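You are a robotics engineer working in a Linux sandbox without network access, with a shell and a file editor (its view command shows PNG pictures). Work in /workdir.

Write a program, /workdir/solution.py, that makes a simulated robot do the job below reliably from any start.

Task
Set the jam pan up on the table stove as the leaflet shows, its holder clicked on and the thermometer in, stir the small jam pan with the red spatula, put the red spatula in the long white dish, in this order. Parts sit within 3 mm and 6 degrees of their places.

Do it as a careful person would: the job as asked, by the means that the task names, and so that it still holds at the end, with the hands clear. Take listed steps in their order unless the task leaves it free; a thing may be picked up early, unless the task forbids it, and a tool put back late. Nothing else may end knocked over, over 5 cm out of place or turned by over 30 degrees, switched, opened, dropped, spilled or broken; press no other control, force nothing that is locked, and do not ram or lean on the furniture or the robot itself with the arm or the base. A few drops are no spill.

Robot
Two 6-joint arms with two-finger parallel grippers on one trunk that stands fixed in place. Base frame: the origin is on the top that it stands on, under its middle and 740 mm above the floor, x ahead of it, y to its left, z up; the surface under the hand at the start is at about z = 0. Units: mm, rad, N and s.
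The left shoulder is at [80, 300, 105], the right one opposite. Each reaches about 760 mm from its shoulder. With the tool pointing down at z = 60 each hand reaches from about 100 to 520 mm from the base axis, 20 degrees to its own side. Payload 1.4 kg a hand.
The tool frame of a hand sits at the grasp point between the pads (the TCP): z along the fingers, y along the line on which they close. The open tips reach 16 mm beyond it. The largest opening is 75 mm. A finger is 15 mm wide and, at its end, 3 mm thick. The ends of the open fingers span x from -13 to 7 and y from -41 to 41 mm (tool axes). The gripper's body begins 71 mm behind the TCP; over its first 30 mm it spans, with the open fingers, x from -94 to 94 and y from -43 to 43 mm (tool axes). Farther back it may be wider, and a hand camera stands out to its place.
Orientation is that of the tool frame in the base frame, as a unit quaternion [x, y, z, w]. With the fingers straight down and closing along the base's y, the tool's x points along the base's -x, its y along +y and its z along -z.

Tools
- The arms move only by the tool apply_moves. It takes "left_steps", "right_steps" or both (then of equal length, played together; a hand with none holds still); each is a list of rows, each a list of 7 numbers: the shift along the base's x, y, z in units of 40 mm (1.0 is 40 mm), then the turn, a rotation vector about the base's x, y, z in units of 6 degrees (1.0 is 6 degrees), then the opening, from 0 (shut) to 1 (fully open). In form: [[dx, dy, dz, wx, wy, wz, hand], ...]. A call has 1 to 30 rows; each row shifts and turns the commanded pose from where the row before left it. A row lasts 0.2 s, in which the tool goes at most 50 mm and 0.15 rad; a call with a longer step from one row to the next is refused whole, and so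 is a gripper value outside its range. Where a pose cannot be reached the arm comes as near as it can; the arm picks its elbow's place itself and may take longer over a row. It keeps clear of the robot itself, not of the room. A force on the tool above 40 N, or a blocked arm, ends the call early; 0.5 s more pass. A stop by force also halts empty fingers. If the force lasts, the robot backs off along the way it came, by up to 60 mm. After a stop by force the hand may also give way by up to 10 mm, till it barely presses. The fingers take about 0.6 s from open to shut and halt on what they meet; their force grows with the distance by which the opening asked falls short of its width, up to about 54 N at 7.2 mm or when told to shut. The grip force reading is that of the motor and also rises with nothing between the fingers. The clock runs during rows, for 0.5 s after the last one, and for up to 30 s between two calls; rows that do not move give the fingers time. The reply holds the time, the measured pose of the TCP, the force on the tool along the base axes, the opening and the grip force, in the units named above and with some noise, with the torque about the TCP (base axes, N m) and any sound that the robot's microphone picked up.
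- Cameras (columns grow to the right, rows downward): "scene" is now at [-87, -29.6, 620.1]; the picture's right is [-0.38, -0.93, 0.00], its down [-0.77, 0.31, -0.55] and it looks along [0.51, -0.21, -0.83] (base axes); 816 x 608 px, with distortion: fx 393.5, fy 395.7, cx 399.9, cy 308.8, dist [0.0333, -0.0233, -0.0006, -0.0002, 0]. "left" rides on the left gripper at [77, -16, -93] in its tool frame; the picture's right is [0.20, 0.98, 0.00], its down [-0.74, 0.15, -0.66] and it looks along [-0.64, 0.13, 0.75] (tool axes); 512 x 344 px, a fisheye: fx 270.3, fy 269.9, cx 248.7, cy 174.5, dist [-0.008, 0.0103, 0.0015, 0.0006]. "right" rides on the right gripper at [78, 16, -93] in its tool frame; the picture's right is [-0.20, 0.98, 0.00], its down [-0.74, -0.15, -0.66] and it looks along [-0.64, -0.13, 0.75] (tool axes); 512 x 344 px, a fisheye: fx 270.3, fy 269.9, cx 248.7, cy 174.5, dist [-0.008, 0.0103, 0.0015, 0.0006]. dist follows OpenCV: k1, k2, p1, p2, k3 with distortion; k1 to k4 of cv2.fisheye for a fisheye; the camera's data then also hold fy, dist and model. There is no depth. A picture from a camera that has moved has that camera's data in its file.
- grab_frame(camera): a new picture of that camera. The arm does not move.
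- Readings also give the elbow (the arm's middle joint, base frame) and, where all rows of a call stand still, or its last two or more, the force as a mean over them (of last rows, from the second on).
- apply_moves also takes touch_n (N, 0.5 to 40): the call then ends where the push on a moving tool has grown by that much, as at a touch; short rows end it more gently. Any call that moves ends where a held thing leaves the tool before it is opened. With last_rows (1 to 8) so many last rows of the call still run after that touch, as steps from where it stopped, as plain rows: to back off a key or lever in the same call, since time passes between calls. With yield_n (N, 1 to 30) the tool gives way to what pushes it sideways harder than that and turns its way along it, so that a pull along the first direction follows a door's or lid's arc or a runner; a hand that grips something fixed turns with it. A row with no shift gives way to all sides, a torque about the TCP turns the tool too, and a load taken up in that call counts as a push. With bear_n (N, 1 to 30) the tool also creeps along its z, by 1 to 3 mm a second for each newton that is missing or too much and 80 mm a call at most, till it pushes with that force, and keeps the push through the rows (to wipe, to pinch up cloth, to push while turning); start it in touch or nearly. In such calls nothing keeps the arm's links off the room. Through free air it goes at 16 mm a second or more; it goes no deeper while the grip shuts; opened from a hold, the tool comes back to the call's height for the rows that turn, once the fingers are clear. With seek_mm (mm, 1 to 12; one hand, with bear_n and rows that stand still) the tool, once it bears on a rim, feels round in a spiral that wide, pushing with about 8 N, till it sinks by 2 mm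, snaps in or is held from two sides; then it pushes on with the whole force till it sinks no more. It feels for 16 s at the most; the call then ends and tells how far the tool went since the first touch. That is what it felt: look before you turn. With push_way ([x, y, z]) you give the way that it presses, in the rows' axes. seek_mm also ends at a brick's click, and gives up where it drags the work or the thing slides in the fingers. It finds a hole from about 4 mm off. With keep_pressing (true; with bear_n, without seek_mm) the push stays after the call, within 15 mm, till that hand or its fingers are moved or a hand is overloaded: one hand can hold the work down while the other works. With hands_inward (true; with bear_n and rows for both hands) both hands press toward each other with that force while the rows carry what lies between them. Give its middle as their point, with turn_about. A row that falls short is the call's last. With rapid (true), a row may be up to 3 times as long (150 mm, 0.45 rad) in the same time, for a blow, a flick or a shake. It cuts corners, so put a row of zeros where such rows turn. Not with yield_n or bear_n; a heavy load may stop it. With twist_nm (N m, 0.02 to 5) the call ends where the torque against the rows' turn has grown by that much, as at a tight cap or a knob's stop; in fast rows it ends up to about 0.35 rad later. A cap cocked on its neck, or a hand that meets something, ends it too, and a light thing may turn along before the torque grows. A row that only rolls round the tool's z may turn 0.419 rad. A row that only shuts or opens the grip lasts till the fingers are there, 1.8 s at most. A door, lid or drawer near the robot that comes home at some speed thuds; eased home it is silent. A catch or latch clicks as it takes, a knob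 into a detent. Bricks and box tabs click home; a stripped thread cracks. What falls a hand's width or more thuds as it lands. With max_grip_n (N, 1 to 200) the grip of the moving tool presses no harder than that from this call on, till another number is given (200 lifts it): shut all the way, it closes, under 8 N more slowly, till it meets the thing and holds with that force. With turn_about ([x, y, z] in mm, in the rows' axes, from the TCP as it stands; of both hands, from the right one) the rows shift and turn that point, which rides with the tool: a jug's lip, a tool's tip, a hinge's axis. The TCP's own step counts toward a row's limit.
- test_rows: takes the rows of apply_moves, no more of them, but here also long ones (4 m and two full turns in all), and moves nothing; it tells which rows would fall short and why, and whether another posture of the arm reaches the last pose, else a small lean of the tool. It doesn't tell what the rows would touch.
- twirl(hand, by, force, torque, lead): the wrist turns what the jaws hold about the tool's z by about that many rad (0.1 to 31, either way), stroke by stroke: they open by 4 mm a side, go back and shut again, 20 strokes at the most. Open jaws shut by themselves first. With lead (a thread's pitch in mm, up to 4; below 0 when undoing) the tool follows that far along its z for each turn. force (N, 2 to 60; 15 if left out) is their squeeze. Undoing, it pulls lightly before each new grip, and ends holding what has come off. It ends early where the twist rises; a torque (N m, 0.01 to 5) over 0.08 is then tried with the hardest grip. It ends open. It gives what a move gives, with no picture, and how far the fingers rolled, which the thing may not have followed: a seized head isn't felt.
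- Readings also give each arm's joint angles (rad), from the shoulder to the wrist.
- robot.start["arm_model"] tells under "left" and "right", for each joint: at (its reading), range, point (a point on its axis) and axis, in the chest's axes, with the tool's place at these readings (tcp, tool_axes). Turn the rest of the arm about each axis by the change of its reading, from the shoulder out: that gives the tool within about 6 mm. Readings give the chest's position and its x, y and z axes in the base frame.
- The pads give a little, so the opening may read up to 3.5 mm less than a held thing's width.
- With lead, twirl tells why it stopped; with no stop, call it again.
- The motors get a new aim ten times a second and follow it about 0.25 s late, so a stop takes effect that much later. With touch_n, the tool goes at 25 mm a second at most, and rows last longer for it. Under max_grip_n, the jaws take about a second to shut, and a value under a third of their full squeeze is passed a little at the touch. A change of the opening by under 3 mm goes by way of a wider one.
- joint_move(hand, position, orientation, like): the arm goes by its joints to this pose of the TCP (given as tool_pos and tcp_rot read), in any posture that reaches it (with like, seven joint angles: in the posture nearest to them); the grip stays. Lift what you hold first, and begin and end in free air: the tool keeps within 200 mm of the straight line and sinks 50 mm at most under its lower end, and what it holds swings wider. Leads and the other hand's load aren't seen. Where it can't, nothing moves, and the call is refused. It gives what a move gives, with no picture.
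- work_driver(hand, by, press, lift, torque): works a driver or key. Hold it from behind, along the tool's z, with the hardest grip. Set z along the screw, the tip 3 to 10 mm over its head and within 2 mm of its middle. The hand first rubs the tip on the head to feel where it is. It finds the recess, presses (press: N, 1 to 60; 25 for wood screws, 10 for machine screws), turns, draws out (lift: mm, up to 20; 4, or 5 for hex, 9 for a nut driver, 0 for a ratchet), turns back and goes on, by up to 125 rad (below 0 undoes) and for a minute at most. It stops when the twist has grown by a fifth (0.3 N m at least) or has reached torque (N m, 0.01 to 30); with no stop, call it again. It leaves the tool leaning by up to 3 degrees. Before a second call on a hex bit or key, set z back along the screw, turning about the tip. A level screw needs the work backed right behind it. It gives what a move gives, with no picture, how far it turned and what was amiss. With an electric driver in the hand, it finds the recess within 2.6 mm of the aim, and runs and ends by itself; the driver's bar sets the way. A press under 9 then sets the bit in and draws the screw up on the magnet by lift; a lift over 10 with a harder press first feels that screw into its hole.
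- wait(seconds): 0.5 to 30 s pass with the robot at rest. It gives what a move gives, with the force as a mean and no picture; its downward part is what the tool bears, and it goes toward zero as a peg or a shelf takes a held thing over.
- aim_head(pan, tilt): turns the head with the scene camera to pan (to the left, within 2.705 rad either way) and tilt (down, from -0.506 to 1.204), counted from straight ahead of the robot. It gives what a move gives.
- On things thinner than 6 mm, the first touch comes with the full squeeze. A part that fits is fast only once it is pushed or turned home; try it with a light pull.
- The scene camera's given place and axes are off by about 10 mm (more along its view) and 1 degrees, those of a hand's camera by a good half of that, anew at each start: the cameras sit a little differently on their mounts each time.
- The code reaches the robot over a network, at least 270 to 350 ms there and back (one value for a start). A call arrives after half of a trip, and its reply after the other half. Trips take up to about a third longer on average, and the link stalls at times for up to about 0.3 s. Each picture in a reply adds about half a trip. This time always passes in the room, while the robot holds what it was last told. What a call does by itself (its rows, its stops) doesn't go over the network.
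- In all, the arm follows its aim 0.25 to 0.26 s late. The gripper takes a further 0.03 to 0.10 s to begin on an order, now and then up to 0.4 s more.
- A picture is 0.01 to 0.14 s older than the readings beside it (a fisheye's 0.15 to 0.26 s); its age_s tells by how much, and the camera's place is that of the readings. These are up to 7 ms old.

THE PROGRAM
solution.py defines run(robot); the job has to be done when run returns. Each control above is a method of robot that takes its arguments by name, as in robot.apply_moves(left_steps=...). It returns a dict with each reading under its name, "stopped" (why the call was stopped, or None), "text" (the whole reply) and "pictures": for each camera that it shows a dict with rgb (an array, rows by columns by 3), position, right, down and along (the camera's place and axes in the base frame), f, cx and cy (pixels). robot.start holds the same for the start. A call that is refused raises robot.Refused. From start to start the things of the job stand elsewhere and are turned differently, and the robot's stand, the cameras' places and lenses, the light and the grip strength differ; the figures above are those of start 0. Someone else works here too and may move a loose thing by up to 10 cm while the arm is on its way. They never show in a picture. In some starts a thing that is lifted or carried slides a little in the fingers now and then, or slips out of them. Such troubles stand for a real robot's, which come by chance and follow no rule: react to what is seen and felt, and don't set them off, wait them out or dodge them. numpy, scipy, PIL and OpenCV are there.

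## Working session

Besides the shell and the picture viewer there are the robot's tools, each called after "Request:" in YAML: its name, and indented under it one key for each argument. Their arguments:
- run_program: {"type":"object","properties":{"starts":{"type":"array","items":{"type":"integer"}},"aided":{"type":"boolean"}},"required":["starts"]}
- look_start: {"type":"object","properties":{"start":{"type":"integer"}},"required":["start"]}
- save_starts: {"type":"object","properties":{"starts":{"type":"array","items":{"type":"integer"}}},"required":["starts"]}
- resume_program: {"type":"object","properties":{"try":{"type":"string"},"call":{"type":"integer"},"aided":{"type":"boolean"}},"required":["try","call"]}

Start 0 reads:
time: 0.0
left_tool_pos: [398.2, 293.6, 117.3]
left_tcp_rot: [-0.001, 1.0, -0.006, -0.002]
left_force: [0.2, -0.1, -0.1]
left_torque: [0.0, -0.04, -0.01]
left_opening: 75.0
left_finger_force: 0.0
left_joint angles: [0.01, 0.435, 0.0, 1.325, 1.386, 1.559, 0.012]
left_elbow: [190.9, 298.9, 345.1]
right_tool_pos: [158.3, -538.2, 124.6]
right_tcp_rot: [0.003, 1.0, 0.004, -0.009]
right_force: [0.4, -1.0, 0.4]
right_torque: [0.0, 0.0, -0.04]
right_opening: 75.0
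right_finger_force: 0.0
right_joint angles: [-1.028, 0.035, 0.0, 1.794, 1.328, 1.581, -1.021]
right_elbow: [75.0, -324.9, 368.9]
chest position: [0.0, 0.1, 105.0]
chest axes: [[1.0, 0.0, 0.0], [0.0, 1.0, 0.0], [0.0, 0.0, 1.0]]
head pan, tilt: [-0.386, 0.988]
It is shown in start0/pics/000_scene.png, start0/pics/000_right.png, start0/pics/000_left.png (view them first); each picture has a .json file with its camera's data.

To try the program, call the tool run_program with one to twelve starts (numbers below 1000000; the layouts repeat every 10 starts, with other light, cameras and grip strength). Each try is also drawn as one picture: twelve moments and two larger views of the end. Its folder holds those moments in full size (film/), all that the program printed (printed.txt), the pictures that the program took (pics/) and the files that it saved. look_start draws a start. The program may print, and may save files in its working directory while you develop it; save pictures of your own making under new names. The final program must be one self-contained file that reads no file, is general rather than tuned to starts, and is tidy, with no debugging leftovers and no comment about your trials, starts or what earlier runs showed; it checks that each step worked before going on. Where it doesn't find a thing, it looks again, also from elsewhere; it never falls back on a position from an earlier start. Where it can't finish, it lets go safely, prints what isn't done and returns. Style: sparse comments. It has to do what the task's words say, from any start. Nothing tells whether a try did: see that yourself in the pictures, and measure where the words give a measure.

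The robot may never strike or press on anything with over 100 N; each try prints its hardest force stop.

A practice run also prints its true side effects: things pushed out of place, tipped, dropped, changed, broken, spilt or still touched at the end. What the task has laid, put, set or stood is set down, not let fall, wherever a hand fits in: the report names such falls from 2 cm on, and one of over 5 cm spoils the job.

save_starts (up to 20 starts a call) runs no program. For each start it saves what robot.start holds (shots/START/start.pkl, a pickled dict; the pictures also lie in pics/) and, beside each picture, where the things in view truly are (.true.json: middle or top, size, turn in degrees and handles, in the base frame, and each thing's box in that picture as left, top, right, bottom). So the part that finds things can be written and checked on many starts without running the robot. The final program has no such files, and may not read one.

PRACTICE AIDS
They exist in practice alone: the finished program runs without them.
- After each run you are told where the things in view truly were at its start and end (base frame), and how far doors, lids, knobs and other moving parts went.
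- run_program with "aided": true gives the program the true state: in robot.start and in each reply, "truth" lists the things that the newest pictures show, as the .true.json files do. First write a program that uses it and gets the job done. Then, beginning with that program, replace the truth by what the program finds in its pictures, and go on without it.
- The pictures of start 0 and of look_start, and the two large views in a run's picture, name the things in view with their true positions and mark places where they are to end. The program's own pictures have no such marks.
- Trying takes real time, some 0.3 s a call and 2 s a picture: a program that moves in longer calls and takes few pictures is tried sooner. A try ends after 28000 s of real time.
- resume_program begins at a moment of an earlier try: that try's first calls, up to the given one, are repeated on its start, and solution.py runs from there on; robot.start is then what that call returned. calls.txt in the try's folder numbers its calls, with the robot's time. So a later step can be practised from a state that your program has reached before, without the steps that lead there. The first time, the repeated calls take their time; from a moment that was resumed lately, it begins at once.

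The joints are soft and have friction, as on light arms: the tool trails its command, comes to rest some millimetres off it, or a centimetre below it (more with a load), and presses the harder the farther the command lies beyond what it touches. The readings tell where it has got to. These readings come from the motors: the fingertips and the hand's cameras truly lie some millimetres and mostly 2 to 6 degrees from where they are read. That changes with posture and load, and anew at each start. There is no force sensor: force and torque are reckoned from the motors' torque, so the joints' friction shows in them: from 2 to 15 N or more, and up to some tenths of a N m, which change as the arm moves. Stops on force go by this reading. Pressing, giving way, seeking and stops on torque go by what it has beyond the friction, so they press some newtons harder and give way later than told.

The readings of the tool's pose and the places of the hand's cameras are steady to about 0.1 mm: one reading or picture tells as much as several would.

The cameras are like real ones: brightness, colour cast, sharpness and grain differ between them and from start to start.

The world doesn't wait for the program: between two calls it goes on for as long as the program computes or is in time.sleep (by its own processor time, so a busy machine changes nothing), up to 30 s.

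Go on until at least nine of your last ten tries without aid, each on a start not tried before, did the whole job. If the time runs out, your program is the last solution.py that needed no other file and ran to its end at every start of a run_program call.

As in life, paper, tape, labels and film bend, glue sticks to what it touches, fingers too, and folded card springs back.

```bash
cd /workdir && ls -laR . | head -50 && for f in start0/pics/*.json; do echo $f; cat $f; echo; done; nproc; free -g; python3 -c "import cv2, numpy, scipy, sys; print(cv2.__version__, numpy.__version__, scipy.__version__, sys.version)"; pip list 2>/dev/null
```

```text
.:
total 16
drwxr-xr-x  4 agent agent 4096 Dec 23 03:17 .
drwxr-xr-x 22 root  root  4096 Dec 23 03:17 ..
drwxr-xr-x  2 agent agent 4096 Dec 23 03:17 pics
drwxr-xr-x  3 agent agent 4096 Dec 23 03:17 start0

./pics:
total 8
drwxr-xr-x 2 agent agent 4096 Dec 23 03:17 .
drwxr-xr-x 4 agent agent 4096 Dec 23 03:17 ..

./start0:
total 12
drwxr-xr-x 3 agent agent 4096 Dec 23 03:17 .
drwxr-xr-x 4 agent agent 4096 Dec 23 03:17 ..
drwxr-xr-x 2 agent agent 4096 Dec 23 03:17 pics

./start0/pics:
total 1164
drwxr-xr-x 2 agent agent   4096 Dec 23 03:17 .
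drwxr-xr-x 3 agent agent   4096 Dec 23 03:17 ..
-rw-r--r-- 1 agent agent    269 Jan  1  1970 000_left.json
-rw-r--r-- 1 agent agent 248147 Jan  1  1970 000_left.png
-rw-r--r-- 1 agent agent    269 Jan  1  1970 000_right.json
-rw-r--r-- 1 agent agent 235011 Jan  1  1970 000_right.png
-rw-r--r-- 1 agent agent    275 Jan  1  1970 000_scene.json
-rw-r--r-- 1 agent agent 681858 Jan  1  1970 000_scene.png
start0/pics/000_left.json
{"position": [321.6, 278.3, 211.2], "right": [-0.204, 0.9789, -0.0121], "down": [0.7405, 0.1623, 0.6522], "along": [0.6403, 0.1241, -0.758], "f": 270.3, "cx": 248.7, "cy": 174.5, "fy": 269.9, "dist": [-0.008, 0.0103, 0.0015, 0.0006], "model": "fisheye", "age_s": 0.215}
start0/pics/000_right.json
{"position": [82.7, -523.4, 219.3], "right": [0.2093, 0.9779, 0.0041], "down": [0.7488, -0.163, 0.6425], "along": [0.6289, -0.1314, -0.7662], "f": 270.3, "cx": 248.7, "cy": 174.5, "fy": 269.9, "dist": [-0.008, 0.0103, 0.0015, 0.0006], "model": "fisheye", "age_s": 0.21}
start0/pics/000_scene.json
{"position": [-87.0, -29.6, 620.1], "right": [-0.3758, -0.9267, 0.0], "down": [-0.7734, 0.3136, -0.5509], "along": [0.5105, -0.207, -0.8346], "f": 393.5, "cx": 399.9, "cy": 308.8, "fy": 395.7, "dist": [0.0333, -0.0233, -0.0006, -0.0002, 0], "model": "radial", "age_s": 0.106}
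2
               total        used        free      shared  buff/cache   available
Mem:               3           0           3           0           0           3
Swap:              0           0           0
4.12.0 2.3.5 1.16.1 3.13.15 (main, Aug  5 2026, 12:25:43) [GCC 15.3.0]
```

View /workdir/start0/pics/000_scene.png

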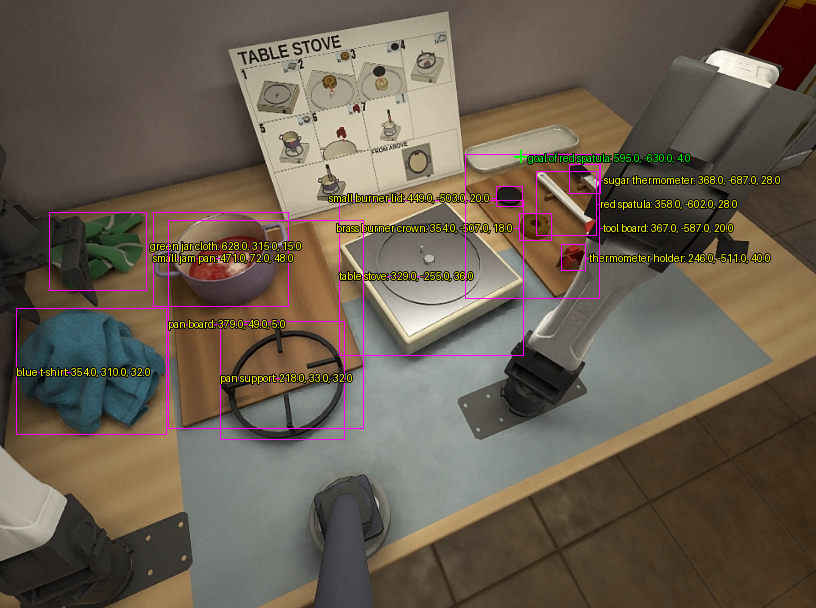

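View /workdir/start0/pics/000_right.png

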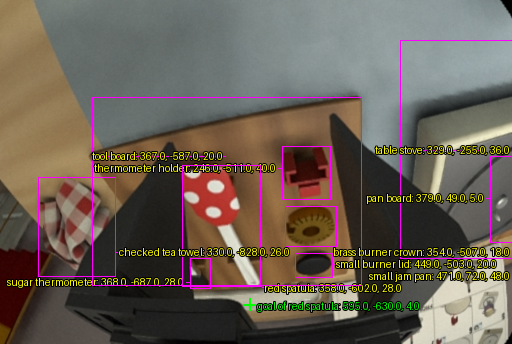

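View /workdir/start0/pics/000_left.png

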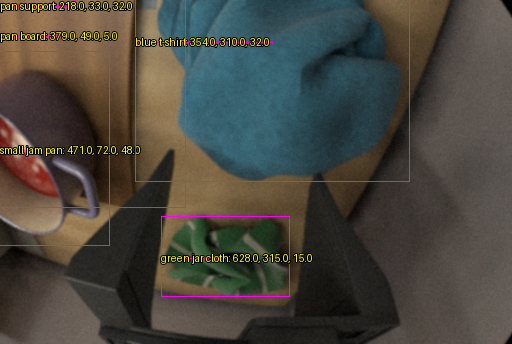

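Request:
save_starts:
  starts: [0,1,2,3,4,5,6,7,8,9,10,11,12,13,14,15,16,17,18,19]

```text
shots/0: start.pkl, pics/000_scene.true.json, pics/000_right.true.json, pics/000_left.true.json
shots/1: start.pkl, pics/000_scene.true.json, pics/000_right.true.json, pics/000_left.true.json
shots/2: start.pkl, pics/000_scene.true.json, pics/000_right.true.json, pics/000_left.true.json
shots/3: start.pkl, pics/000_scene.true.json, pics/000_right.true.json, pics/000_left.true.json
shots/4: start.pkl, pics/000_scene.true.json, pics/000_right.true.json, pics/000_left.true.json
shots/5: start.pkl, pics/000_scene.true.json, pics/000_right.true.json, pics/000_left.true.json
shots/6: start.pkl, pics/000_scene.true.json, pics/000_right.true.json, pics/000_left.true.json
shots/7: start.pkl, pics/000_scene.true.json, pics/000_right.true.json, pics/000_left.true.json
shots/8: start.pkl, pics/000_scene.true.json, pics/000_right.true.json, pics/000_left.true.json
shots/9: start.pkl, pics/000_scene.true.json, pics/000_right.true.json, pics/000_left.true.json
shots/10: start.pkl, pics/000_scene.true.json, pics/000_right.true.json, pics/000_left.true.json
shots/11: start.pkl, pics/000_scene.true.json, pics/000_right.true.json, pics/000_left.true.json
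shots/12: start.pkl, pics/000_scene.true.json, pics/000_right.true.json, pics/000_left.true.json
shots/13: start.pkl, pics/000_scene.true.json, pics/000_right.true.json, pics/000_left.true.json
shots/14: start.pkl, pics/000_scene.true.json, pics/000_right.true.json, pics/000_left.true.json
shots/15: start.pkl, pics/000_scene.true.json, pics/000_right.true.json, pics/000_left.true.json
shots/16: start.pkl, pics/000_scene.true.json, pics/000_right.true.json, pics/000_left.true.json
shots/17: start.pkl, pics/000_scene.true.json, pics/000_right.true.json, pics/000_left.true.json
shots/18: start.pkl, pics/000_scene.true.json, pics/000_right.true.json, pics/000_left.true.json
shots/19: start.pkl, pics/000_scene.true.json, pics/000_right.true.json, pics/000_left.true.json
```

```bash
cd /workdir && ls -R shots/0 && python3 -c "
import json,pickle
print(json.dumps(json.load(open('shots/0/pics/000_scene.true.json'))))
s=pickle.load(open('shots/0/start.pkl','rb'))
for k,v in s.items():
    if k=='pictures':
        for c,p in v.items(): print(c,{a:(b if a!='rgb' else b.shape) for a,b in p.items()})
    else: print(k,v)
"
```

```text
shots/0:
pics
start.pkl

shots/0/pics:
000_left.json
000_left.png
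000_left.true.json
000_right.json
000_right.png
000_right.true.json
000_scene.json
000_scene.png
000_scene.true.json
{"time_s": 0.0, "things": [{"name": "table stove", "centre": [329.0, -255.0, 36.0], "size": [240.0, 252.0, 71.0], "yaw": 99.0, "tilt": 0, "foot_top_z": [0.0, 71.0], "box": [339, 200, 523, 355]}, {"name": "brass burner crown", "centre": [354.0, -507.0, 18.0], "size": [58.0, 55.0, 16.0], "yaw": -18.0, "tilt": 0, "foot_top_z": [10.0, 26.0], "box": [519, 213, 551, 240]}, {"name": "small burner lid", "centre": [449.0, -503.0, 20.0], "size": [54.0, 54.0, 16.0], "yaw": -178.0, "tilt": 0, "foot_top_z": [12.0, 28.0], "box": [496, 186, 522, 206]}, {"name": "pan support", "centre": [218.0, 33.0, 32.0], "size": [176.0, 176.0, 43.0], "yaw": -51.0, "tilt": 0, "foot_top_z": [10.0, 53.0], "box": [220, 321, 344, 439]}, {"name": "small jam pan", "centre": [471.0, 72.0, 48.0], "size": [227.0, 160.0, 75.0], "yaw": -91.0, "tilt": 0, "foot_top_z": [10.0, 85.0], "box": [153, 212, 288, 306]}, {"name": "sugar thermometer", "centre": [368.0, -687.0, 28.0], "size": [30.0, 12.0, 205.0], "yaw": -88.0, "tilt": 90, "foot_top_z": [22.0, 34.0], "box": [569, 164, 600, 193]}, {"name": "thermometer holder", "centre": [246.0, -511.0, 40.0], "size": [36.0, 28.0, 32.0], "yaw": -88.0, "tilt": 4, "foot_top_z": [23.0, 57.0], "box": [561, 244, 585, 270]}, {"name": "red spatula", "centre": [358.0, -602.0, 28.0], "size": [52.0, 10.0, 250.0], "yaw": -88.0, "tilt": 91, "foot_top_z": [22.0, 35.0], "box": [536, 171, 596, 235]}, {"name": "stove dish", "top": [595.0, -630.0, 4.0], "size": [282.0, 82.0], "yaw": -90.0}, {"name": "blue t-shirt", "centre": [354.0, 310.0, 32.0], "corners": [[310.0, 211.0, 2.0], [454.0, 381.0, 4.0], [405.0, 411.0, 4.0], [237.0, 263.0, 8.0]], "top_z": 111.0, "own_corners": [[350.0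, 389.0, 1.0], [358.0, 317.0, 1.0], [256.0, 261.0, 1.0], [431.0, 365.0, 1.0]], "lies_open": 0.2, "neck": [332.0, 226.0, 5.0], "box": [16, 308, 166, 434]}, {"name": "tool board", "centre": [367.0, -587.0, 20.0], "size": [280.0, 330.0, 40.0], "yaw": -88.0, "tilt": 0, "foot_top_z": [0.0, 40.0], "box": [465, 154, 599, 298]}, {"name": "green jar cloth", "centre": [628.0, 315.0, 15.0], "corners": [[562.0, 254.0, 2.0], [702.0, 242.0, 14.0], [706.0, 410.0, 2.0], [539.0, 350.0, 9.0]], "top_z": 46.0, "own_corners": [[594.0, 358.0, 3.0], [609.0, 224.0, 35.0], [683.0, 219.0, 10.0], [699.0, 363.0, 1.0]], "lies_open": 0.39, "box": [49, 212, 146, 290]}, {"name": "pan board", "centre": [379.0, 49.0, 5.0], "size": [280.0, 350.0, 10.0], "yaw": -91.0, "tilt": 0, "foot_top_z": [0.0, 10.0], "box": [168, 220, 363, 428]}, {"name": "checked tea towel", "centre": [330.0, -828.0, 26.0], "corners": [[306.0, -913.0, 4.0], [421.0, -839.0, 1.0], [342.0, -760.0, 1.0], [235.0, -794.0, 1.0]], "top_z": 69.0, "own_corners": [[342.0, -760.0, 1.0], [235.0, -794.0, 1.0], [270.0, -888.0, 1.0], [355.0, -780.0, 38.0]], "lies_open": 0.21}]}
stopped None
text time: 0.0
left_tool_pos: [398.2, 293.6, 117.3]
left_tcp_rot: [-0.001, 1.0, -0.006, -0.002]
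left_force: [0.2, -0.1, -0.1]
left_torque: [0.0, -0.04, -0.01]
left_opening: 75.0
left_finger_force: 0.0
left_joint angles: [0.01, 0.435, 0.0, 1.325, 1.386, 1.559, 0.012]
left_elbow: [190.9, 298.9, 345.1]
right_tool_pos: [158.3, -538.2, 124.6]
right_tcp_rot: [0.003, 1.0, 0.004, -0.009]
right_force: [0.4, -1.0, 0.4]
right_torque: [0.0, 0.0, -0.04]
right_opening: 75.0
right_finger_force: 0.0
right_joint angles: [-1.028, 0.035, 0.0, 1.794, 1.328, 1.581, -1.021]
right_elbow: [75.0, -324.9, 368.9]
chest position: [0.0, 0.1, 105.0]
chest axes: [[1.0, 0.0, 0.0], [0.0, 1.0, 0.0], [0.0, 0.0, 1.0]]
head pan, tilt: [-0.386, 0.988]
time 0.0
left_tool_pos [398.2, 293.6, 117.3]
left_tcp_rot [-0.001, 1.0, -0.006, -0.002]
left_force [0.2, -0.1, -0.1]
left_torque [0.0, -0.04, -0.01]
left_opening 75.0
left_finger_force 0.0
left_joint angles [0.01, 0.435, 0.0, 1.325, 1.386, 1.559, 0.012]
left_elbow [190.9, 298.9, 345.1]
right_tool_pos [158.3, -538.2, 124.6]
right_tcp_rot [0.003, 1.0, 0.004, -0.009]
right_force [0.4, -1.0, 0.4]
right_torque [0.0, 0.0, -0.04]
right_opening 75.0
right_finger_force 0.0
right_joint angles [-1.028, 0.035, 0.0, 1.794, 1.328, 1.581, -1.021]
right_elbow [75.0, -324.9, 368.9]
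chest position [0.0, 0.1, 105.0]
chest axes [[1.0, 0.0, 0.0], [0.0, 1.0, 0.0], [0.0, 0.0, 1.0]]
head pan, tilt [-0.386, 0.988]
scene {'position': array([-87. , -29.6, 620.1]), 'right': array([-0.3758, -0.9267,  0.    ]), 'down': array([-0.7734,  0.3136, -0.5509]), 'along': array([ 0.5105, -0.207 , -0.8346]), 'f': 393.5, 'cx': 399.9, 'cy': 308.8, 'fy': 395.7, 'dist': array([ 0.0333, -0.0233, -0.0006, -0.0002,  0.    ]), 'model': 'radial', 'age_s': 0.106, 'rgb': (608, 816, 3)}
right {'position': array([  82.7, -523.4,  219.3]), 'right': array([0.2093, 0.9779, 0.0041]), 'down': array([ 0.7488, -0.163 ,  0.6425]), 'along': array([ 0.6289, -0.1314, -0.7662]), 'f': 270.3, 'cx': 248.7, 'cy': 174.5, 'fy': 269.9, 'dist': array([-0.008 ,  0.0103,  0.0015,  0.0006]), 'model': 'fisheye', 'age_s': 0.21, 'rgb': (344, 512, 3)}
left {'position': array([321.6, 278.3, 211.2]), 'right': array([-0.204 ,  0.9789, -0.0121]), 'down': array([0.7405, 0.1623, 0.6522]), 'along': array([ 0.6403,  0.1241, -0.758 ]), 'f': 270.3, 'cx': 248.7, 'cy': 174.5, 'fy': 269.9, 'dist': array([-0.008 ,  0.0103,  0.0015,  0.0006]), 'model': 'fisheye', 'age_s': 0.215, 'rgb': (344, 512, 3)}
arm_model {'left': {'at': [0.01117, 0.43424, 0.0, 1.32505, 1.38527, 1.55893, 0.01292], 'range': [[-2.58309, 3.01942], [-1.53589, 2.05949], [0.0, 0.0], [0.03491, 3.05433], [-1.53589, 1.53589], [0.03491, 3.10669], [-2.05949, 2.05949]], 'point': [[60.0, 300.0, -40.9], [80.0, 299.8, 0.0], [80.0, 299.8, 0.0], [191.1, 298.5, 239.5], [443.0, 295.7, 252.5], [482.2, 295.3, 178.4], [442.6, 295.3, 143.2]], 'axis': [[0.0, 0.0, -1.0], [0.0112, 0.9999, 0.0], [0.0, 0.0, 0.0], [0.0112, 0.9999, 0.0], [0.0112, 0.9999, 0.0], [0.9999, -0.0112, -0.003], [0.0032, 0.0119, 0.9999]], 'slides': [False, False, False, False, False, False, False], 'tcp': [398.2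, 293.6, 12.4], 'tool_axes': [[-1.0, -0.0018, 0.0032], [-0.0018, 0.9999, -0.0119], [-0.0032, -0.0119, -0.9999]]}, 'right': {'at': [-1.02713, 0.0356, 0.0, 1.79455, 1.32785, 1.58074, -1.02119], 'range': [[-2.58309, 3.01942], [-1.53589, 2.05949], [0.0, 0.0], [0.03491, 3.05433], [-1.53589, 1.53589], [0.03491, 3.10669], [-2.05949, 2.05949]], 'point': [[60.0, -300.0, -40.9], [70.4, -317.1, 0.0], [70.4, -317.1, 0.0], [75.2, -325.2, 263.9], [205.7, -541.0, 259.0], [225.5, -573.8, 184.4], [204.4, -539.6, 149.7]], 'axis': [[0.0, 0.0, 1.0], [0.8558, 0.5173, 0.0], [0.0, 0.0, 0.0], [0.8558, 0.5173, 0.0], [0.8558, 0.5173, 0.0], [-0.5172, 0.8557, 0.0165], [-0.017, 0.009, -0.9998]], 'slides': [False, False, False, False, False, False, False], 'tcp': [158.2, -538.2, 19.5], 'tool_axes': [[-0.9998, 0.0058, 0.0171], [0.006, 0.9999, 0.0088], [-0.017, 0.009, -0.9998]]}}
```

```bash
cd /workdir && mkdir -p tmp && python3 -c "
import cv2,numpy as np
for j,rng in enumerate([range(0,4),range(4,8),range(8,12)]):
    ims=[cv2.imread(f'shots/{i}/pics/000_scene.png') for i in rng]
    print([i.shape for i in ims])
    cv2.imwrite(f'tmp/m{j}.png',np.vstack([np.hstack(ims[:2]),np.hstack(ims[2:])]))
"
```

```text
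[(608, 816, 3), (608, 816, 3), (608, 816, 3), (608, 816, 3)]
[(608, 816, 3), (608, 816, 3), (608, 816, 3), (608, 816, 3)]
[(608, 816, 3), (608, 816, 3), (608, 816, 3), (608, 816, 3)]
```

View /workdir/tmp/m0.png

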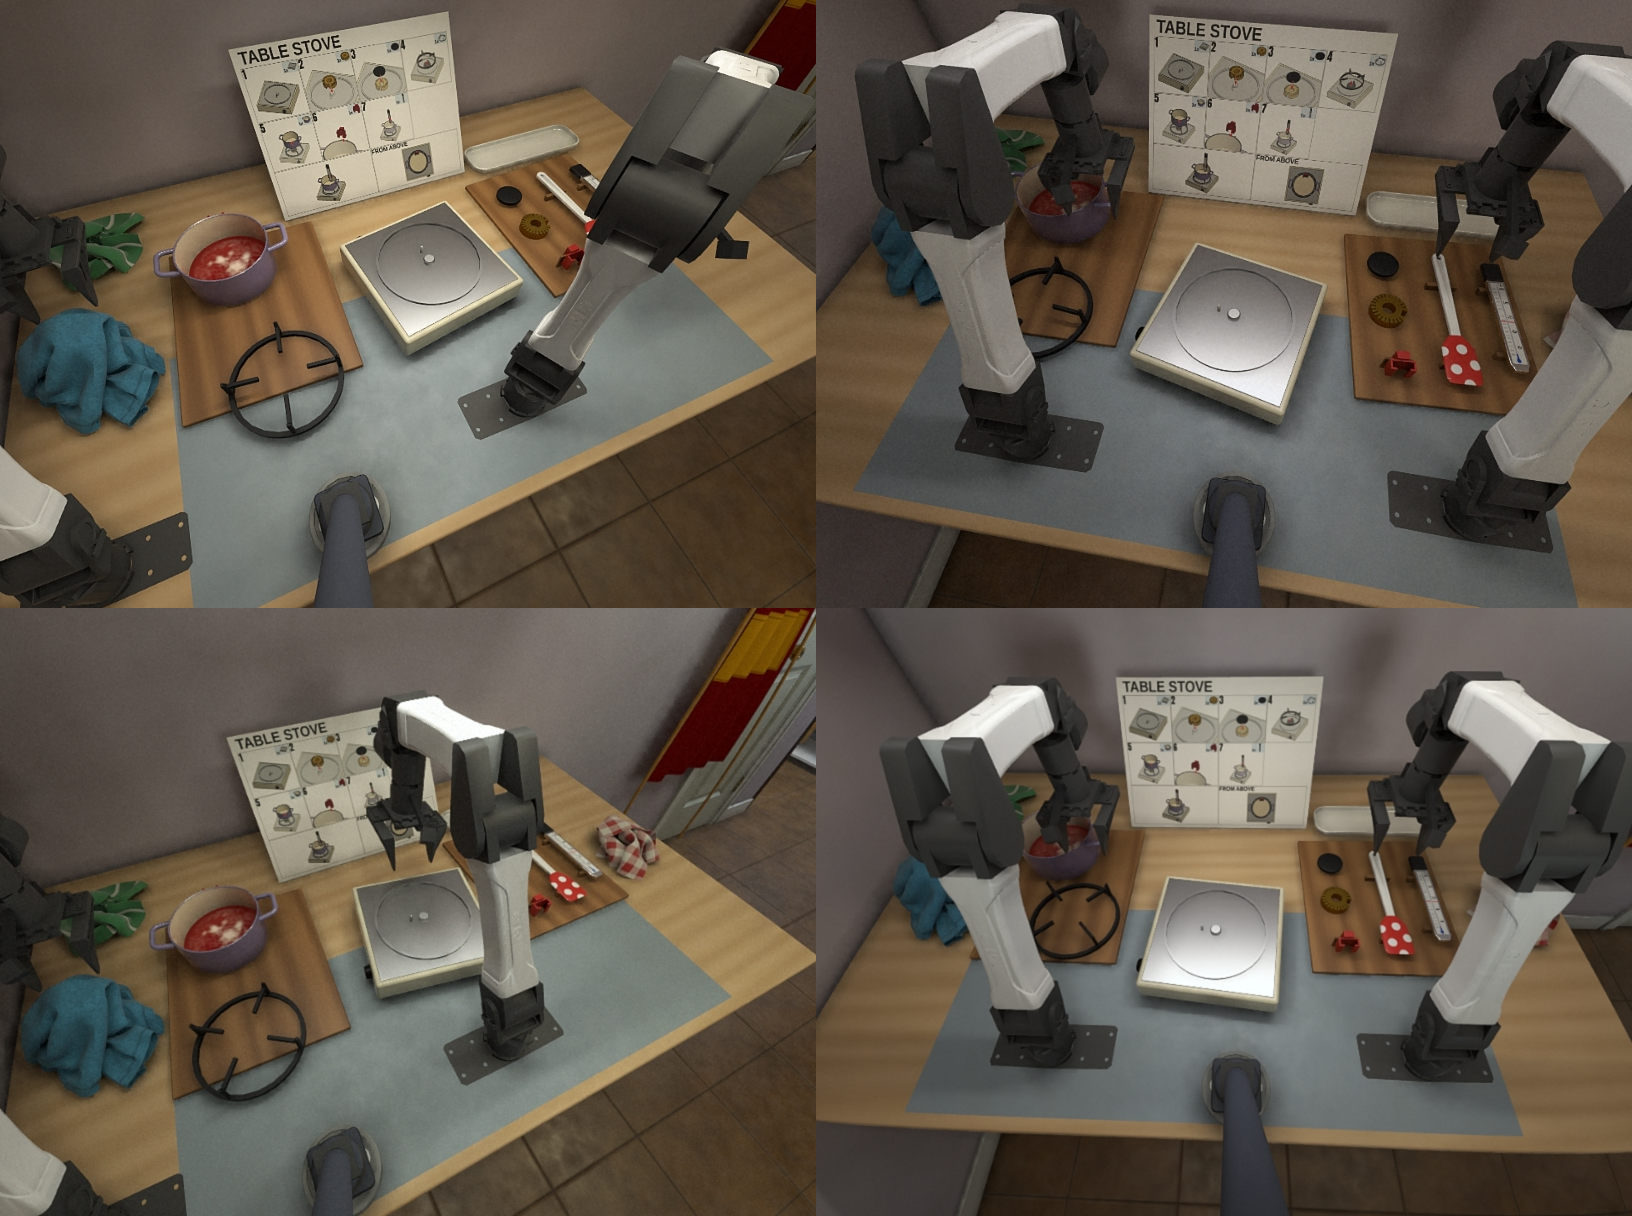

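View /workdir/tmp/m1.png

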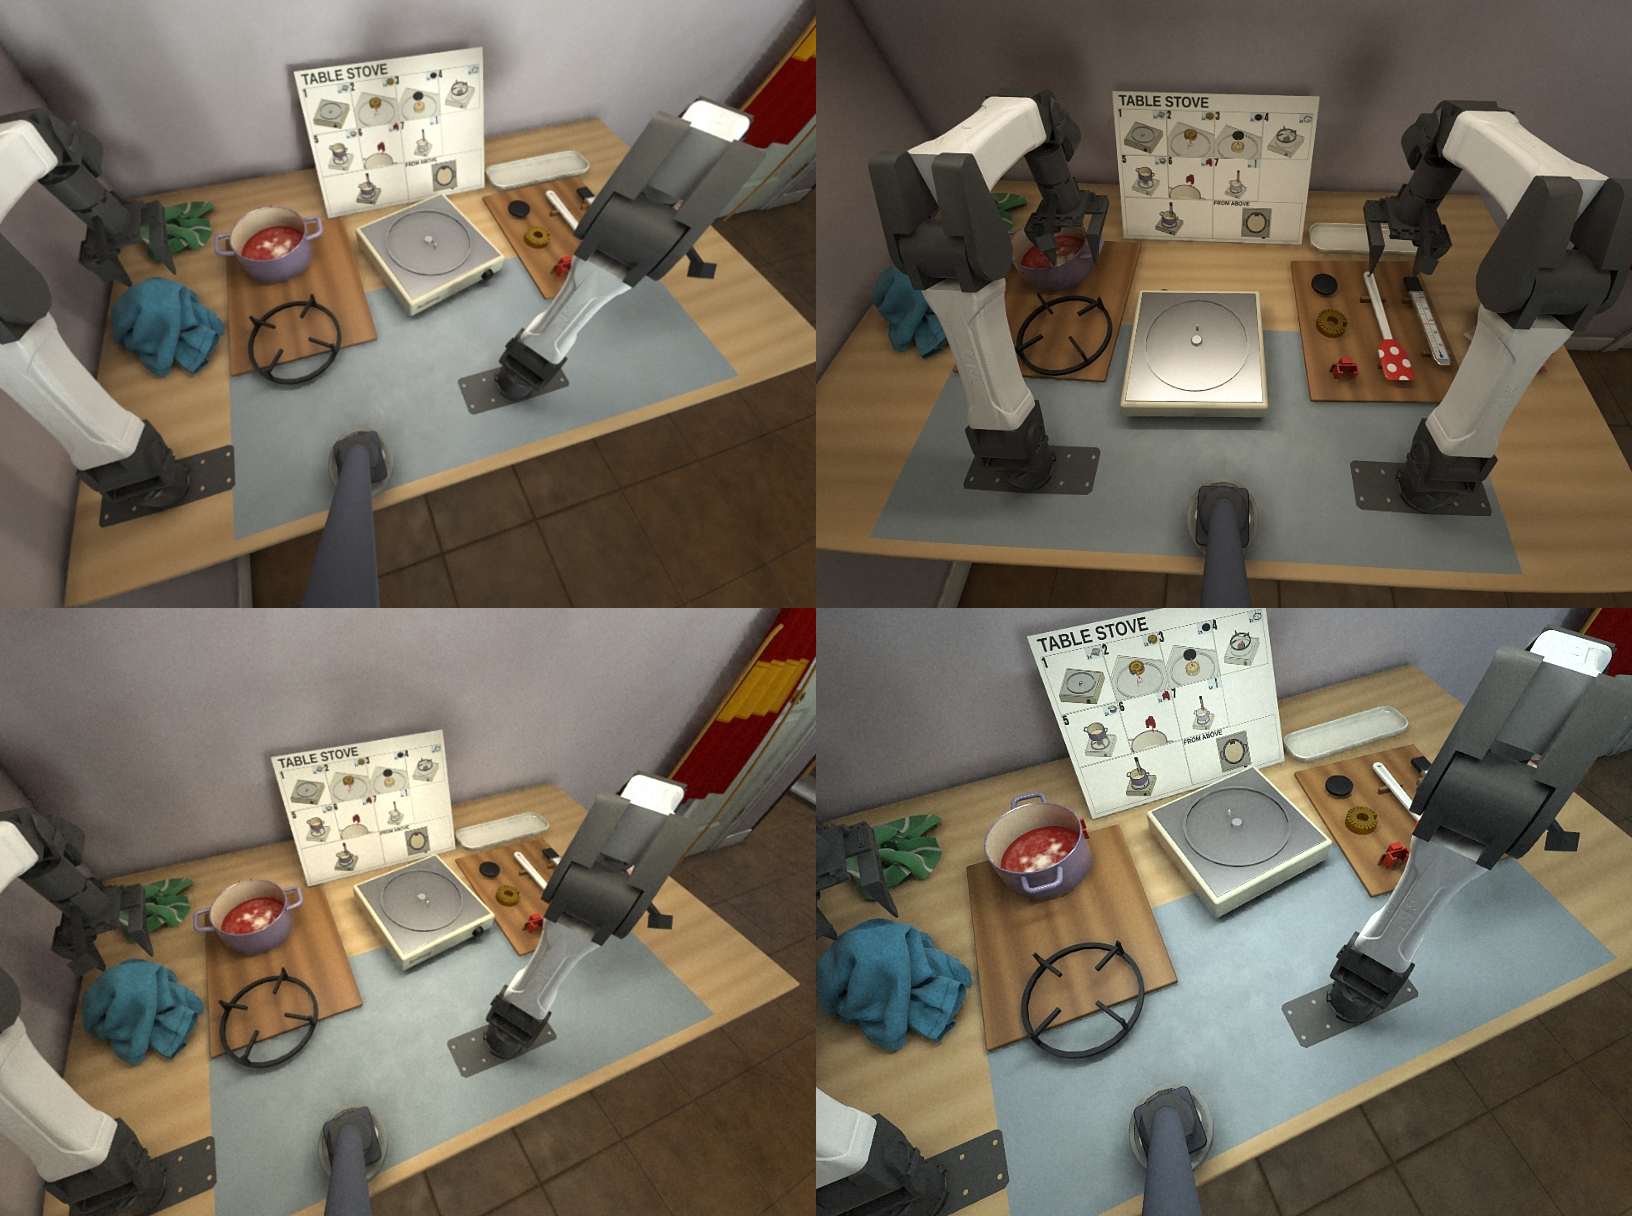

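View /workdir/tmp/m2.png

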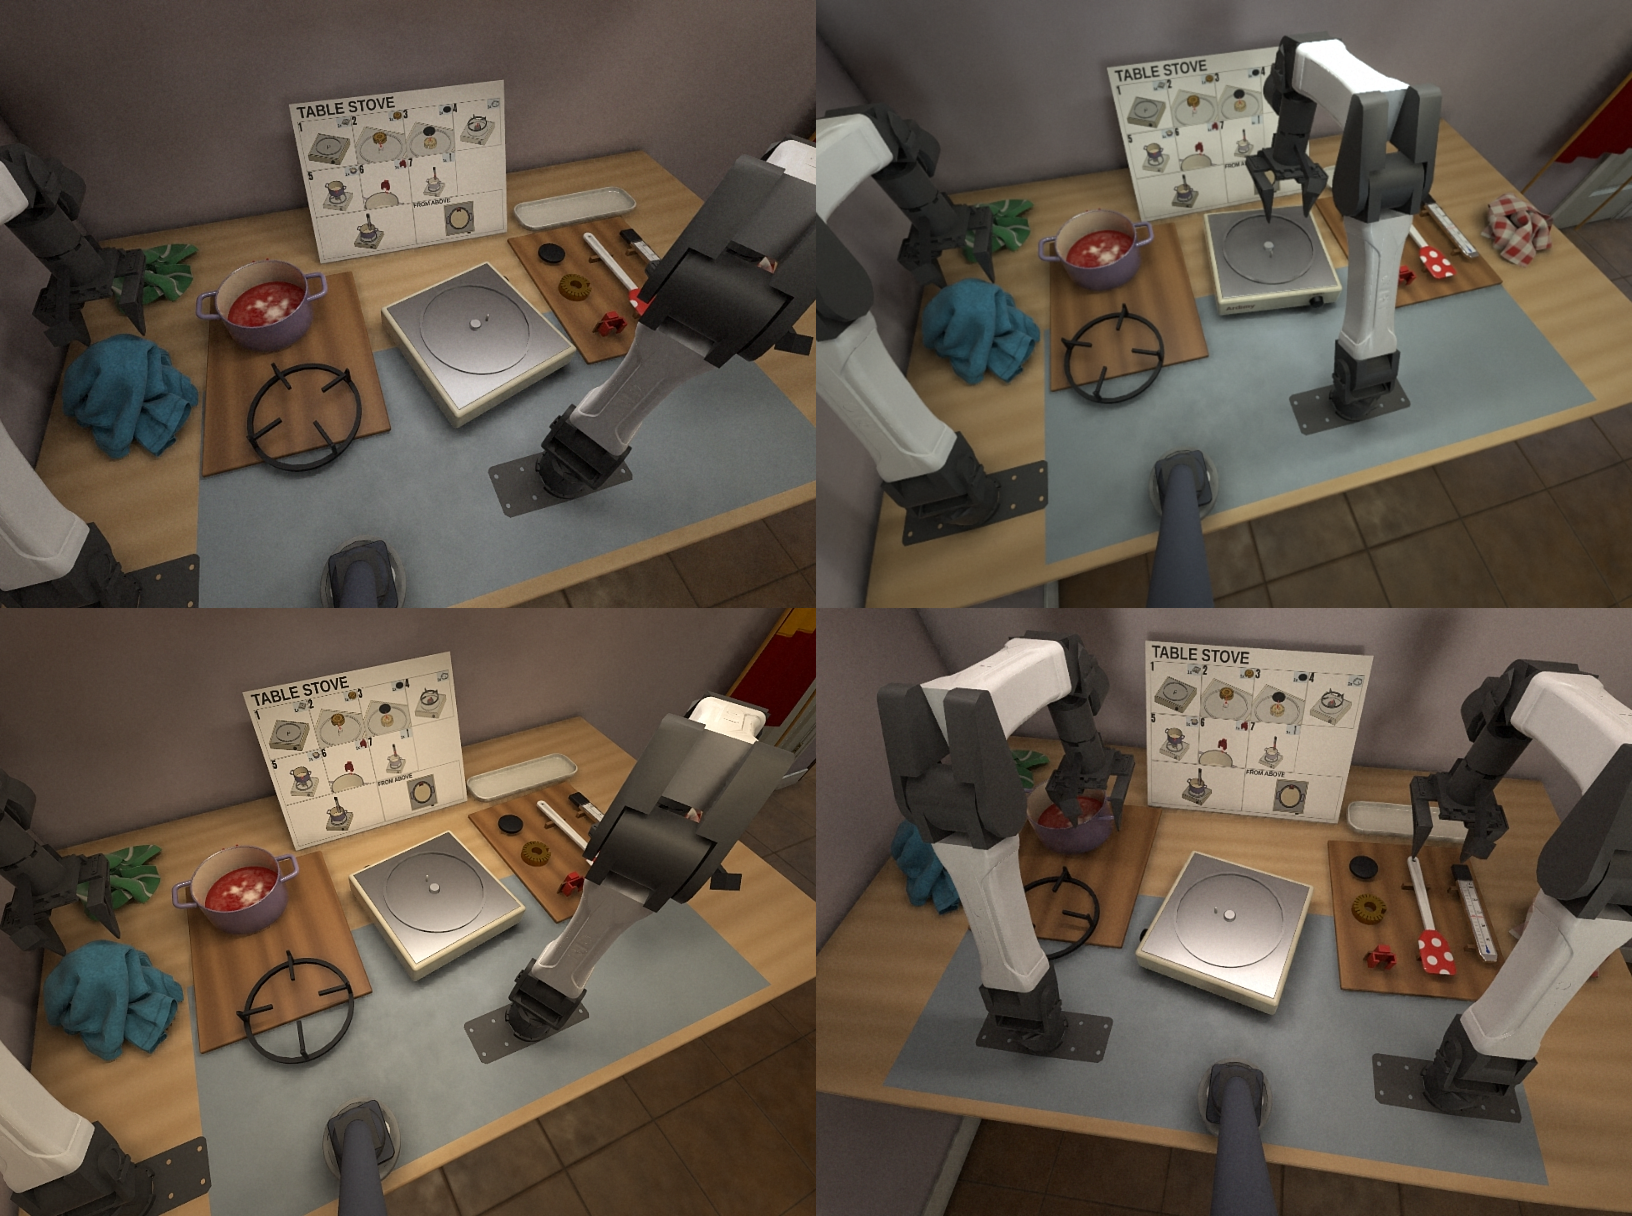

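```bash
cd /workdir && python3 -c "
import json,pickle,glob
names=['table stove','brass burner crown','small burner lid','pan support','small jam pan','sugar thermometer','thermometer holder','red spatula','stove dish','tool board','pan board']
T={}
for i in range(20):
    d={}
    for f in glob.glob(f'shots/{i}/pics/*.true.json'):
        for t in json.load(open(f))['things']: d[t['name']]=t
    T[i]=d
print(set(k for d in T.values() for k in d))
for n in names:
    print(n, T[0][n]['size'])
    for i in range(11):
        t=T[i].get(n)
        if t: print('  ',i,t.get('centre',t.get('top')),t['yaw'],t.get('tilt'), t['size'] if t['size']!=T[0][n]['size'] else '')
for i in range(20):
    s=pickle.load(open(f'shots/{i}/start.pkl','rb'))
    p=s['pictures']
    print(i,s['left_tool_pos'],s['right_tool_pos'],s['head pan, tilt'],p['scene']['position'],p['scene']['f'],p['right']['f'],p['left']['f'],s['chest position'])
"
```

```text
{'table stove', 'green jar cloth', 'pan support', 'red spatula', 'checked tea towel', 'small jam pan', 'sugar thermometer', 'stove dish', 'pan board', 'tool board', 'brass burner crown', 'long white dish', 'blue t-shirt', 'thermometer holder', 'table stove leaflet', 'small burner lid'}
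table stove [240.0, 252.0, 71.0]
   0 [329.0, -255.0, 36.0] 99.0 0 
   1 [273.0, 44.0, 36.0] 166.0 0 
   2 [310.0, -268.0, 36.0] 170.0 0 
   3 [254.0, 44.0, 36.0] 174.0 0 
   4 [383.0, -242.0, 36.0] -75.0 0 
   5 [274.0, 56.0, 36.0] 92.0 0 
   6 [385.0, -279.0, 36.0] -81.0 0 
   7 [408.0, -271.0, 36.0] 99.0 0 
   8 [305.0, -264.0, 36.0] 15.0 0 
   9 [376.0, -256.0, 36.0] -97.0 0 
   10 [329.0, -255.0, 36.0] 99.0 0 
brass burner crown [58.0, 55.0, 16.0]
   0 [354.0, -507.0, 18.0] -18.0 0 
   1 [347.0, -210.0, 18.0] -17.0 0 
   2 [361.0, -506.0, 18.0] -19.0 0 
   3 [355.0, -200.0, 18.0] -20.0 0 
   4 [363.0, -504.0, 18.0] -19.0 0 
   5 [346.0, -202.0, 18.0] -18.0 0 
   6 [357.0, -496.0, 18.0] -22.0 0 
   7 [350.0, -506.0, 18.0] -25.0 0 
   8 [365.0, -495.0, 18.0] -20.0 0 
   9 [365.0, -495.0, 18.0] -20.0 0 
   10 [354.0, -507.0, 18.0] -18.0 0 
small burner lid [54.0, 54.0, 16.0]
   0 [449.0, -503.0, 20.0] -178.0 0 
   1 [442.0, -206.0, 20.0] -177.0 0 
   2 [456.0, -505.0, 20.0] -179.0 0 
   3 [450.0, -201.0, 20.0] 180.0 0 
   4 [458.0, -503.0, 20.0] -179.0 0 
   5 [441.0, -198.0, 20.0] -178.0 0 
   6 [452.0, -499.0, 20.0] 178.0 0 
   7 [445.0, -515.0, 20.0] 175.0 0 
   8 [460.0, -495.0, 20.0] 180.0 0 
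   9 [460.0, -495.0, 20.0] 180.0 0 
   10 [449.0, -503.0, 20.0] -178.0 0 
pan support [176.0, 176.0, 43.0]
   0 [218.0, 33.0, 32.0] -51.0 0 
   1 [257.0, 362.0, 32.0] 128.0 0 
   2 [229.0, 80.0, 32.0] -77.0 0 
   3 [300.0, 322.0, 32.0] -91.0 0 
   4 [253.0, 75.0, 32.0] 9.0 0 
   5 [301.0, 314.0, 32.0] -92.0 0 
   6 [249.0, 91.0, 32.0] 14.0 0 
   7 [219.0, 59.0, 32.0] -104.0 0 
   8 [244.0, 44.0, 32.0] -110.0 0 
   9 [241.0, 77.0, 32.0] -157.0 0 
   10 [218.0, 33.0, 32.0] -51.0 0 
small jam pan [227.0, 160.0, 75.0]
   0 [471.0, 72.0, 48.0] -91.0 0 
   1 [481.0, 385.0, 48.0] -90.0 0 
   2 [455.0, 82.0, 48.0] -92.0 0 
   3 [476.0, 386.0, 48.0] -91.0 0 
   4 [481.0, 85.0, 48.0] -90.0 0 
   5 [478.0, 377.0, 48.0] -92.0 0 
   6 [481.0, 85.0, 48.0] -90.0 0 
   7 [489.0, 52.0, 48.0] 176.0 0 
   8 [454.0, 80.0, 48.0] -91.0 0 
   9 [468.0, 75.0, 48.0] -91.0 0 
   10 [471.0, 72.0, 48.0] -91.0 0 
sugar thermometer [30.0, 12.0, 205.0]
   0 [368.0, -687.0, 28.0] -88.0 90 
   1 [362.0, -390.0, 28.0] -87.0 90 
   2 [371.0, -686.0, 28.0] -89.0 90 
   3 [362.0, -380.0, 28.0] -90.0 90 
   4 [372.0, -684.0, 28.0] -89.0 90 
   5 [360.0, -381.0, 28.0] -88.0 90 
   6 [358.0, -676.0, 28.0] -92.0 90 
   7 [341.0, -686.0, 28.0] -95.0 90 
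   8 [373.0, -675.0, 28.0] -90.0 90 
   9 [373.0, -675.0, 28.0] -90.0 90 
   10 [368.0, -687.0, 28.0] -88.0 90 
thermometer holder [36.0, 28.0, 32.0]
   0 [246.0, -511.0, 40.0] -88.0 4 
   1 [239.0, -215.0, 40.0] -87.0 4 
   2 [253.0, -508.0, 40.0] -89.0 4 
   3 [247.0, -200.0, 40.0] -90.0 4 
   4 [255.0, -505.0, 40.0] -89.0 4 
   5 [238.0, -206.0, 40.0] -88.0 4 
   6 [249.0, -493.0, 40.0] -92.0 4 
   7 [243.0, -496.0, 40.0] -95.0 4 
   8 [257.0, -495.0, 40.0] -90.0 4 
   9 [257.0, -495.0, 40.0] -90.0 4 
   10 [246.0, -511.0, 40.0] -88.0 4 
red spatula [52.0, 10.0, 250.0]
   0 [358.0, -602.0, 28.0] -88.0 91 
   1 [351.0, -305.0, 28.0] -87.0 91 
   2 [363.0, -601.0, 28.0] -89.0 91 
   3 [354.0, -295.0, 28.0] -90.0 91 
   4 [364.0, -599.0, 28.0] -89.0 91 
   5 [349.0, -297.0, 28.0] -88.0 91 
   6 [354.0, -591.0, 28.0] -92.0 91 
   7 [342.0, -601.0, 28.0] -95.0 91 
   8 [365.0, -590.0, 28.0] -90.0 91 
   9 [365.0, -590.0, 28.0] -90.0 91 
   10 [358.0, -602.0, 28.0] -88.0 91 
stove dish [282.0, 82.0]
   0 [595.0, -630.0, 4.0] -90.0 None 
   1 [595.0, -330.0, 4.0] -90.0 None 
   2 [595.0, -630.0, 4.0] -90.0 None 
   3 [595.0, -330.0, 4.0] -90.0 None 
   4 [595.0, -630.0, 4.0] -90.0 None 
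   5 [595.0, -330.0, 4.0] -90.0 None 
   6 [595.0, -630.0, 4.0] -90.0 None 
   7 [595.0, -630.0, 4.0] -90.0 None 
   8 [595.0, -630.0, 4.0] -90.0 None 
   9 [595.0, -630.0, 4.0] -90.0 None 
   10 [595.0, -630.0, 4.0] -90.0 None 
tool board [280.0, 330.0, 40.0]
   0 [367.0, -587.0, 20.0] -88.0 0 
   1 [360.0, -290.0, 20.0] -87.0 0 
   2 [372.0, -586.0, 20.0] -89.0 0 
   3 [364.0, -280.0, 20.0] -90.0 0 
   4 [374.0, -584.0, 20.0] -89.0 0 
   5 [359.0, -281.0, 20.0] -88.0 0 
   6 [364.0, -576.0, 20.0] -92.0 0 
   7 [353.0, -587.0, 20.0] -95.0 0 
   8 [375.0, -575.0, 20.0] -90.0 0 
   9 [375.0, -575.0, 20.0] -90.0 0 
   10 [367.0, -587.0, 20.0] -88.0 0 
pan board [280.0, 350.0, 10.0]
   0 [379.0, 49.0, 5.0] -91.0 0 
   1 [390.0, 360.0, 5.0] -90.0 0 
   2 [363.0, 59.0, 5.0] -92.0 0 
   3 [385.0, 363.0, 5.0] -91.0 0 
   4 [390.0, 60.0, 5.0] -90.0 0 
   5 [386.0, 354.0, 5.0] -92.0 0 
   6 [390.0, 60.0, 5.0] -90.0 0 
   7 [368.0, 58.0, 5.0] -92.0 0 
   8 [363.0, 57.0, 5.0] -91.0 0 
   9 [376.0, 51.0, 5.0] -91.0 0 
   10 [379.0, 49.0, 5.0] -91.0 0 
0 [398.2, 293.6, 117.3] [158.3, -538.2, 124.6] [-0.386, 0.988] [-87.  -29.6 620.1] 393.5 270.3 270.3 [0.0, 0.1, 105.0]
1 [397.6, 293.0, 118.5] [397.4, -294.3, 126.2] [0.14, 0.995] [-82.6  10.9 619.4] 425.9 270.3 270.3 [-0.0, -0.1, 105.1]
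2 [398.4, 294.0, 117.3] [398.8, -294.1, 124.5] [-0.431, 0.895] [-82.6 -35.7 627.6] 370.9 270.3 270.3 [0.0, -0.1, 105.0]
3 [397.3, 293.9, 117.8] [397.5, -294.0, 124.9] [0.056, 0.983] [-80.9   4.5 620.5] 363.0 270.3 270.3 [-0.0, 0.0, 104.9]
4 [398.0, 294.4, 117.3] [158.2, -538.0, 125.2] [-0.283, 1.004] [-85.5 -21.6 618.8] 347.8 270.3 270.3 [-0.1, -0.0, 105.1]
5 [398.0, 293.6, 120.2] [397.1, -294.6, 125.7] [0.058, 0.946] [-78.4   4.7 623.4] 374.1 270.3 270.3 [-0.0, -0.0, 104.9]
6 [397.8, 293.7, 117.7] [158.0, -538.0, 124.7] [-0.358, 0.871] [-78.7 -30.4 629.8] 347.7 270.3 270.3 [-0.1, 0.0, 105.1]
7 [394.7, 293.6, 118.3] [158.7, -538.5, 124.9] [-0.401, 1.0] [-88.3 -30.3 619.1] 432.3 270.3 270.3 [0.0, 0.1, 105.0]
8 [397.4, 294.4, 117.1] [158.7, -538.7, 124.7] [-0.269, 0.888] [-77.4 -22.7 628.2] 411.6 270.3 270.3 [-0.0, -0.1, 105.2]
9 [397.6, 294.6, 106.6] [398.0, -295.1, 125.2] [-0.248, 0.998] [-84.5 -19.1 619.2] 369.0 270.3 270.3 [-0.0, 0.0, 104.9]
10 [398.3, 293.7, 117.2] [158.3, -538.4, 124.5] [-0.375, 0.972] [-85.6 -29.2 621.3] 387.8 270.3 270.3 [0.1, -0.1, 104.9]
11 [397.4, 293.2, 118.7] [397.2, -294.2, 126.2] [0.129, 1.009] [-83.5   9.8 618.4] 390.3 270.3 270.3 [-0.0, 0.1, 105.0]
12 [398.5, 293.9, 117.3] [399.1, -294.2, 124.6] [-0.428, 0.89] [-82.1 -35.4 628. ] 369.8 270.3 270.3 [-0.0, -0.1, 105.1]
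13 [397.2, 294.0, 117.7] [397.8, -293.9, 125.0] [0.068, 0.977] [-80.8   5.4 620.8] 427.3 270.3 270.3 [-0.1, 0.2, 105.0]
14 [397.9, 294.3, 117.3] [158.2, -538.1, 124.9] [-0.426, 1.072] [-94.2 -29.9 613.7] 340.9 270.3 270.3 [-0.1, -0.1, 104.9]
15 [397.8, 293.3, 119.7] [396.8, -294.5, 125.7] [0.086, 0.979] [-80.9   6.8 620.7] 416.5 270.3 270.3 [-0.2, 0.0, 105.2]
16 [397.6, 293.9, 117.6] [158.2, -537.6, 124.8] [-0.391, 1.042] [-91.  -28.4 615.9] 380.7 270.3 270.3 [0.1, 0.1, 105.1]
17 [394.8, 293.5, 118.0] [158.7, -538.3, 124.7] [-0.45, 0.997] [-86.3 -35.6 613.6] 428.4 270.3 270.3 [-0.0, -0.0, 104.9]
18 [397.2, 294.3, 117.1] [158.8, -538.7, 124.6] [-0.337, 0.89] [-79.3 -28.3 628.2] 362.7 270.3 270.3 [-0.1, 0.2, 105.0]
19 [397.6, 294.5, 106.5] [398.1, -295.0, 125.2] [-0.333, 0.96] [-83.7 -26.4 622.3] 353.4 270.3 270.3 [-0.1, -0.0, 104.9]
```

```bash
cd /workdir && python3 -c "
import cv2,numpy as np
im=cv2.imread('shots/7/pics/000_scene.png')[0:220,200:480]
cv2.imwrite('tmp/a.png',cv2.resize(im,None,fx=4.5,fy=4.5,interpolation=cv2.INTER_CUBIC))
"
```

```text
(no output)
```

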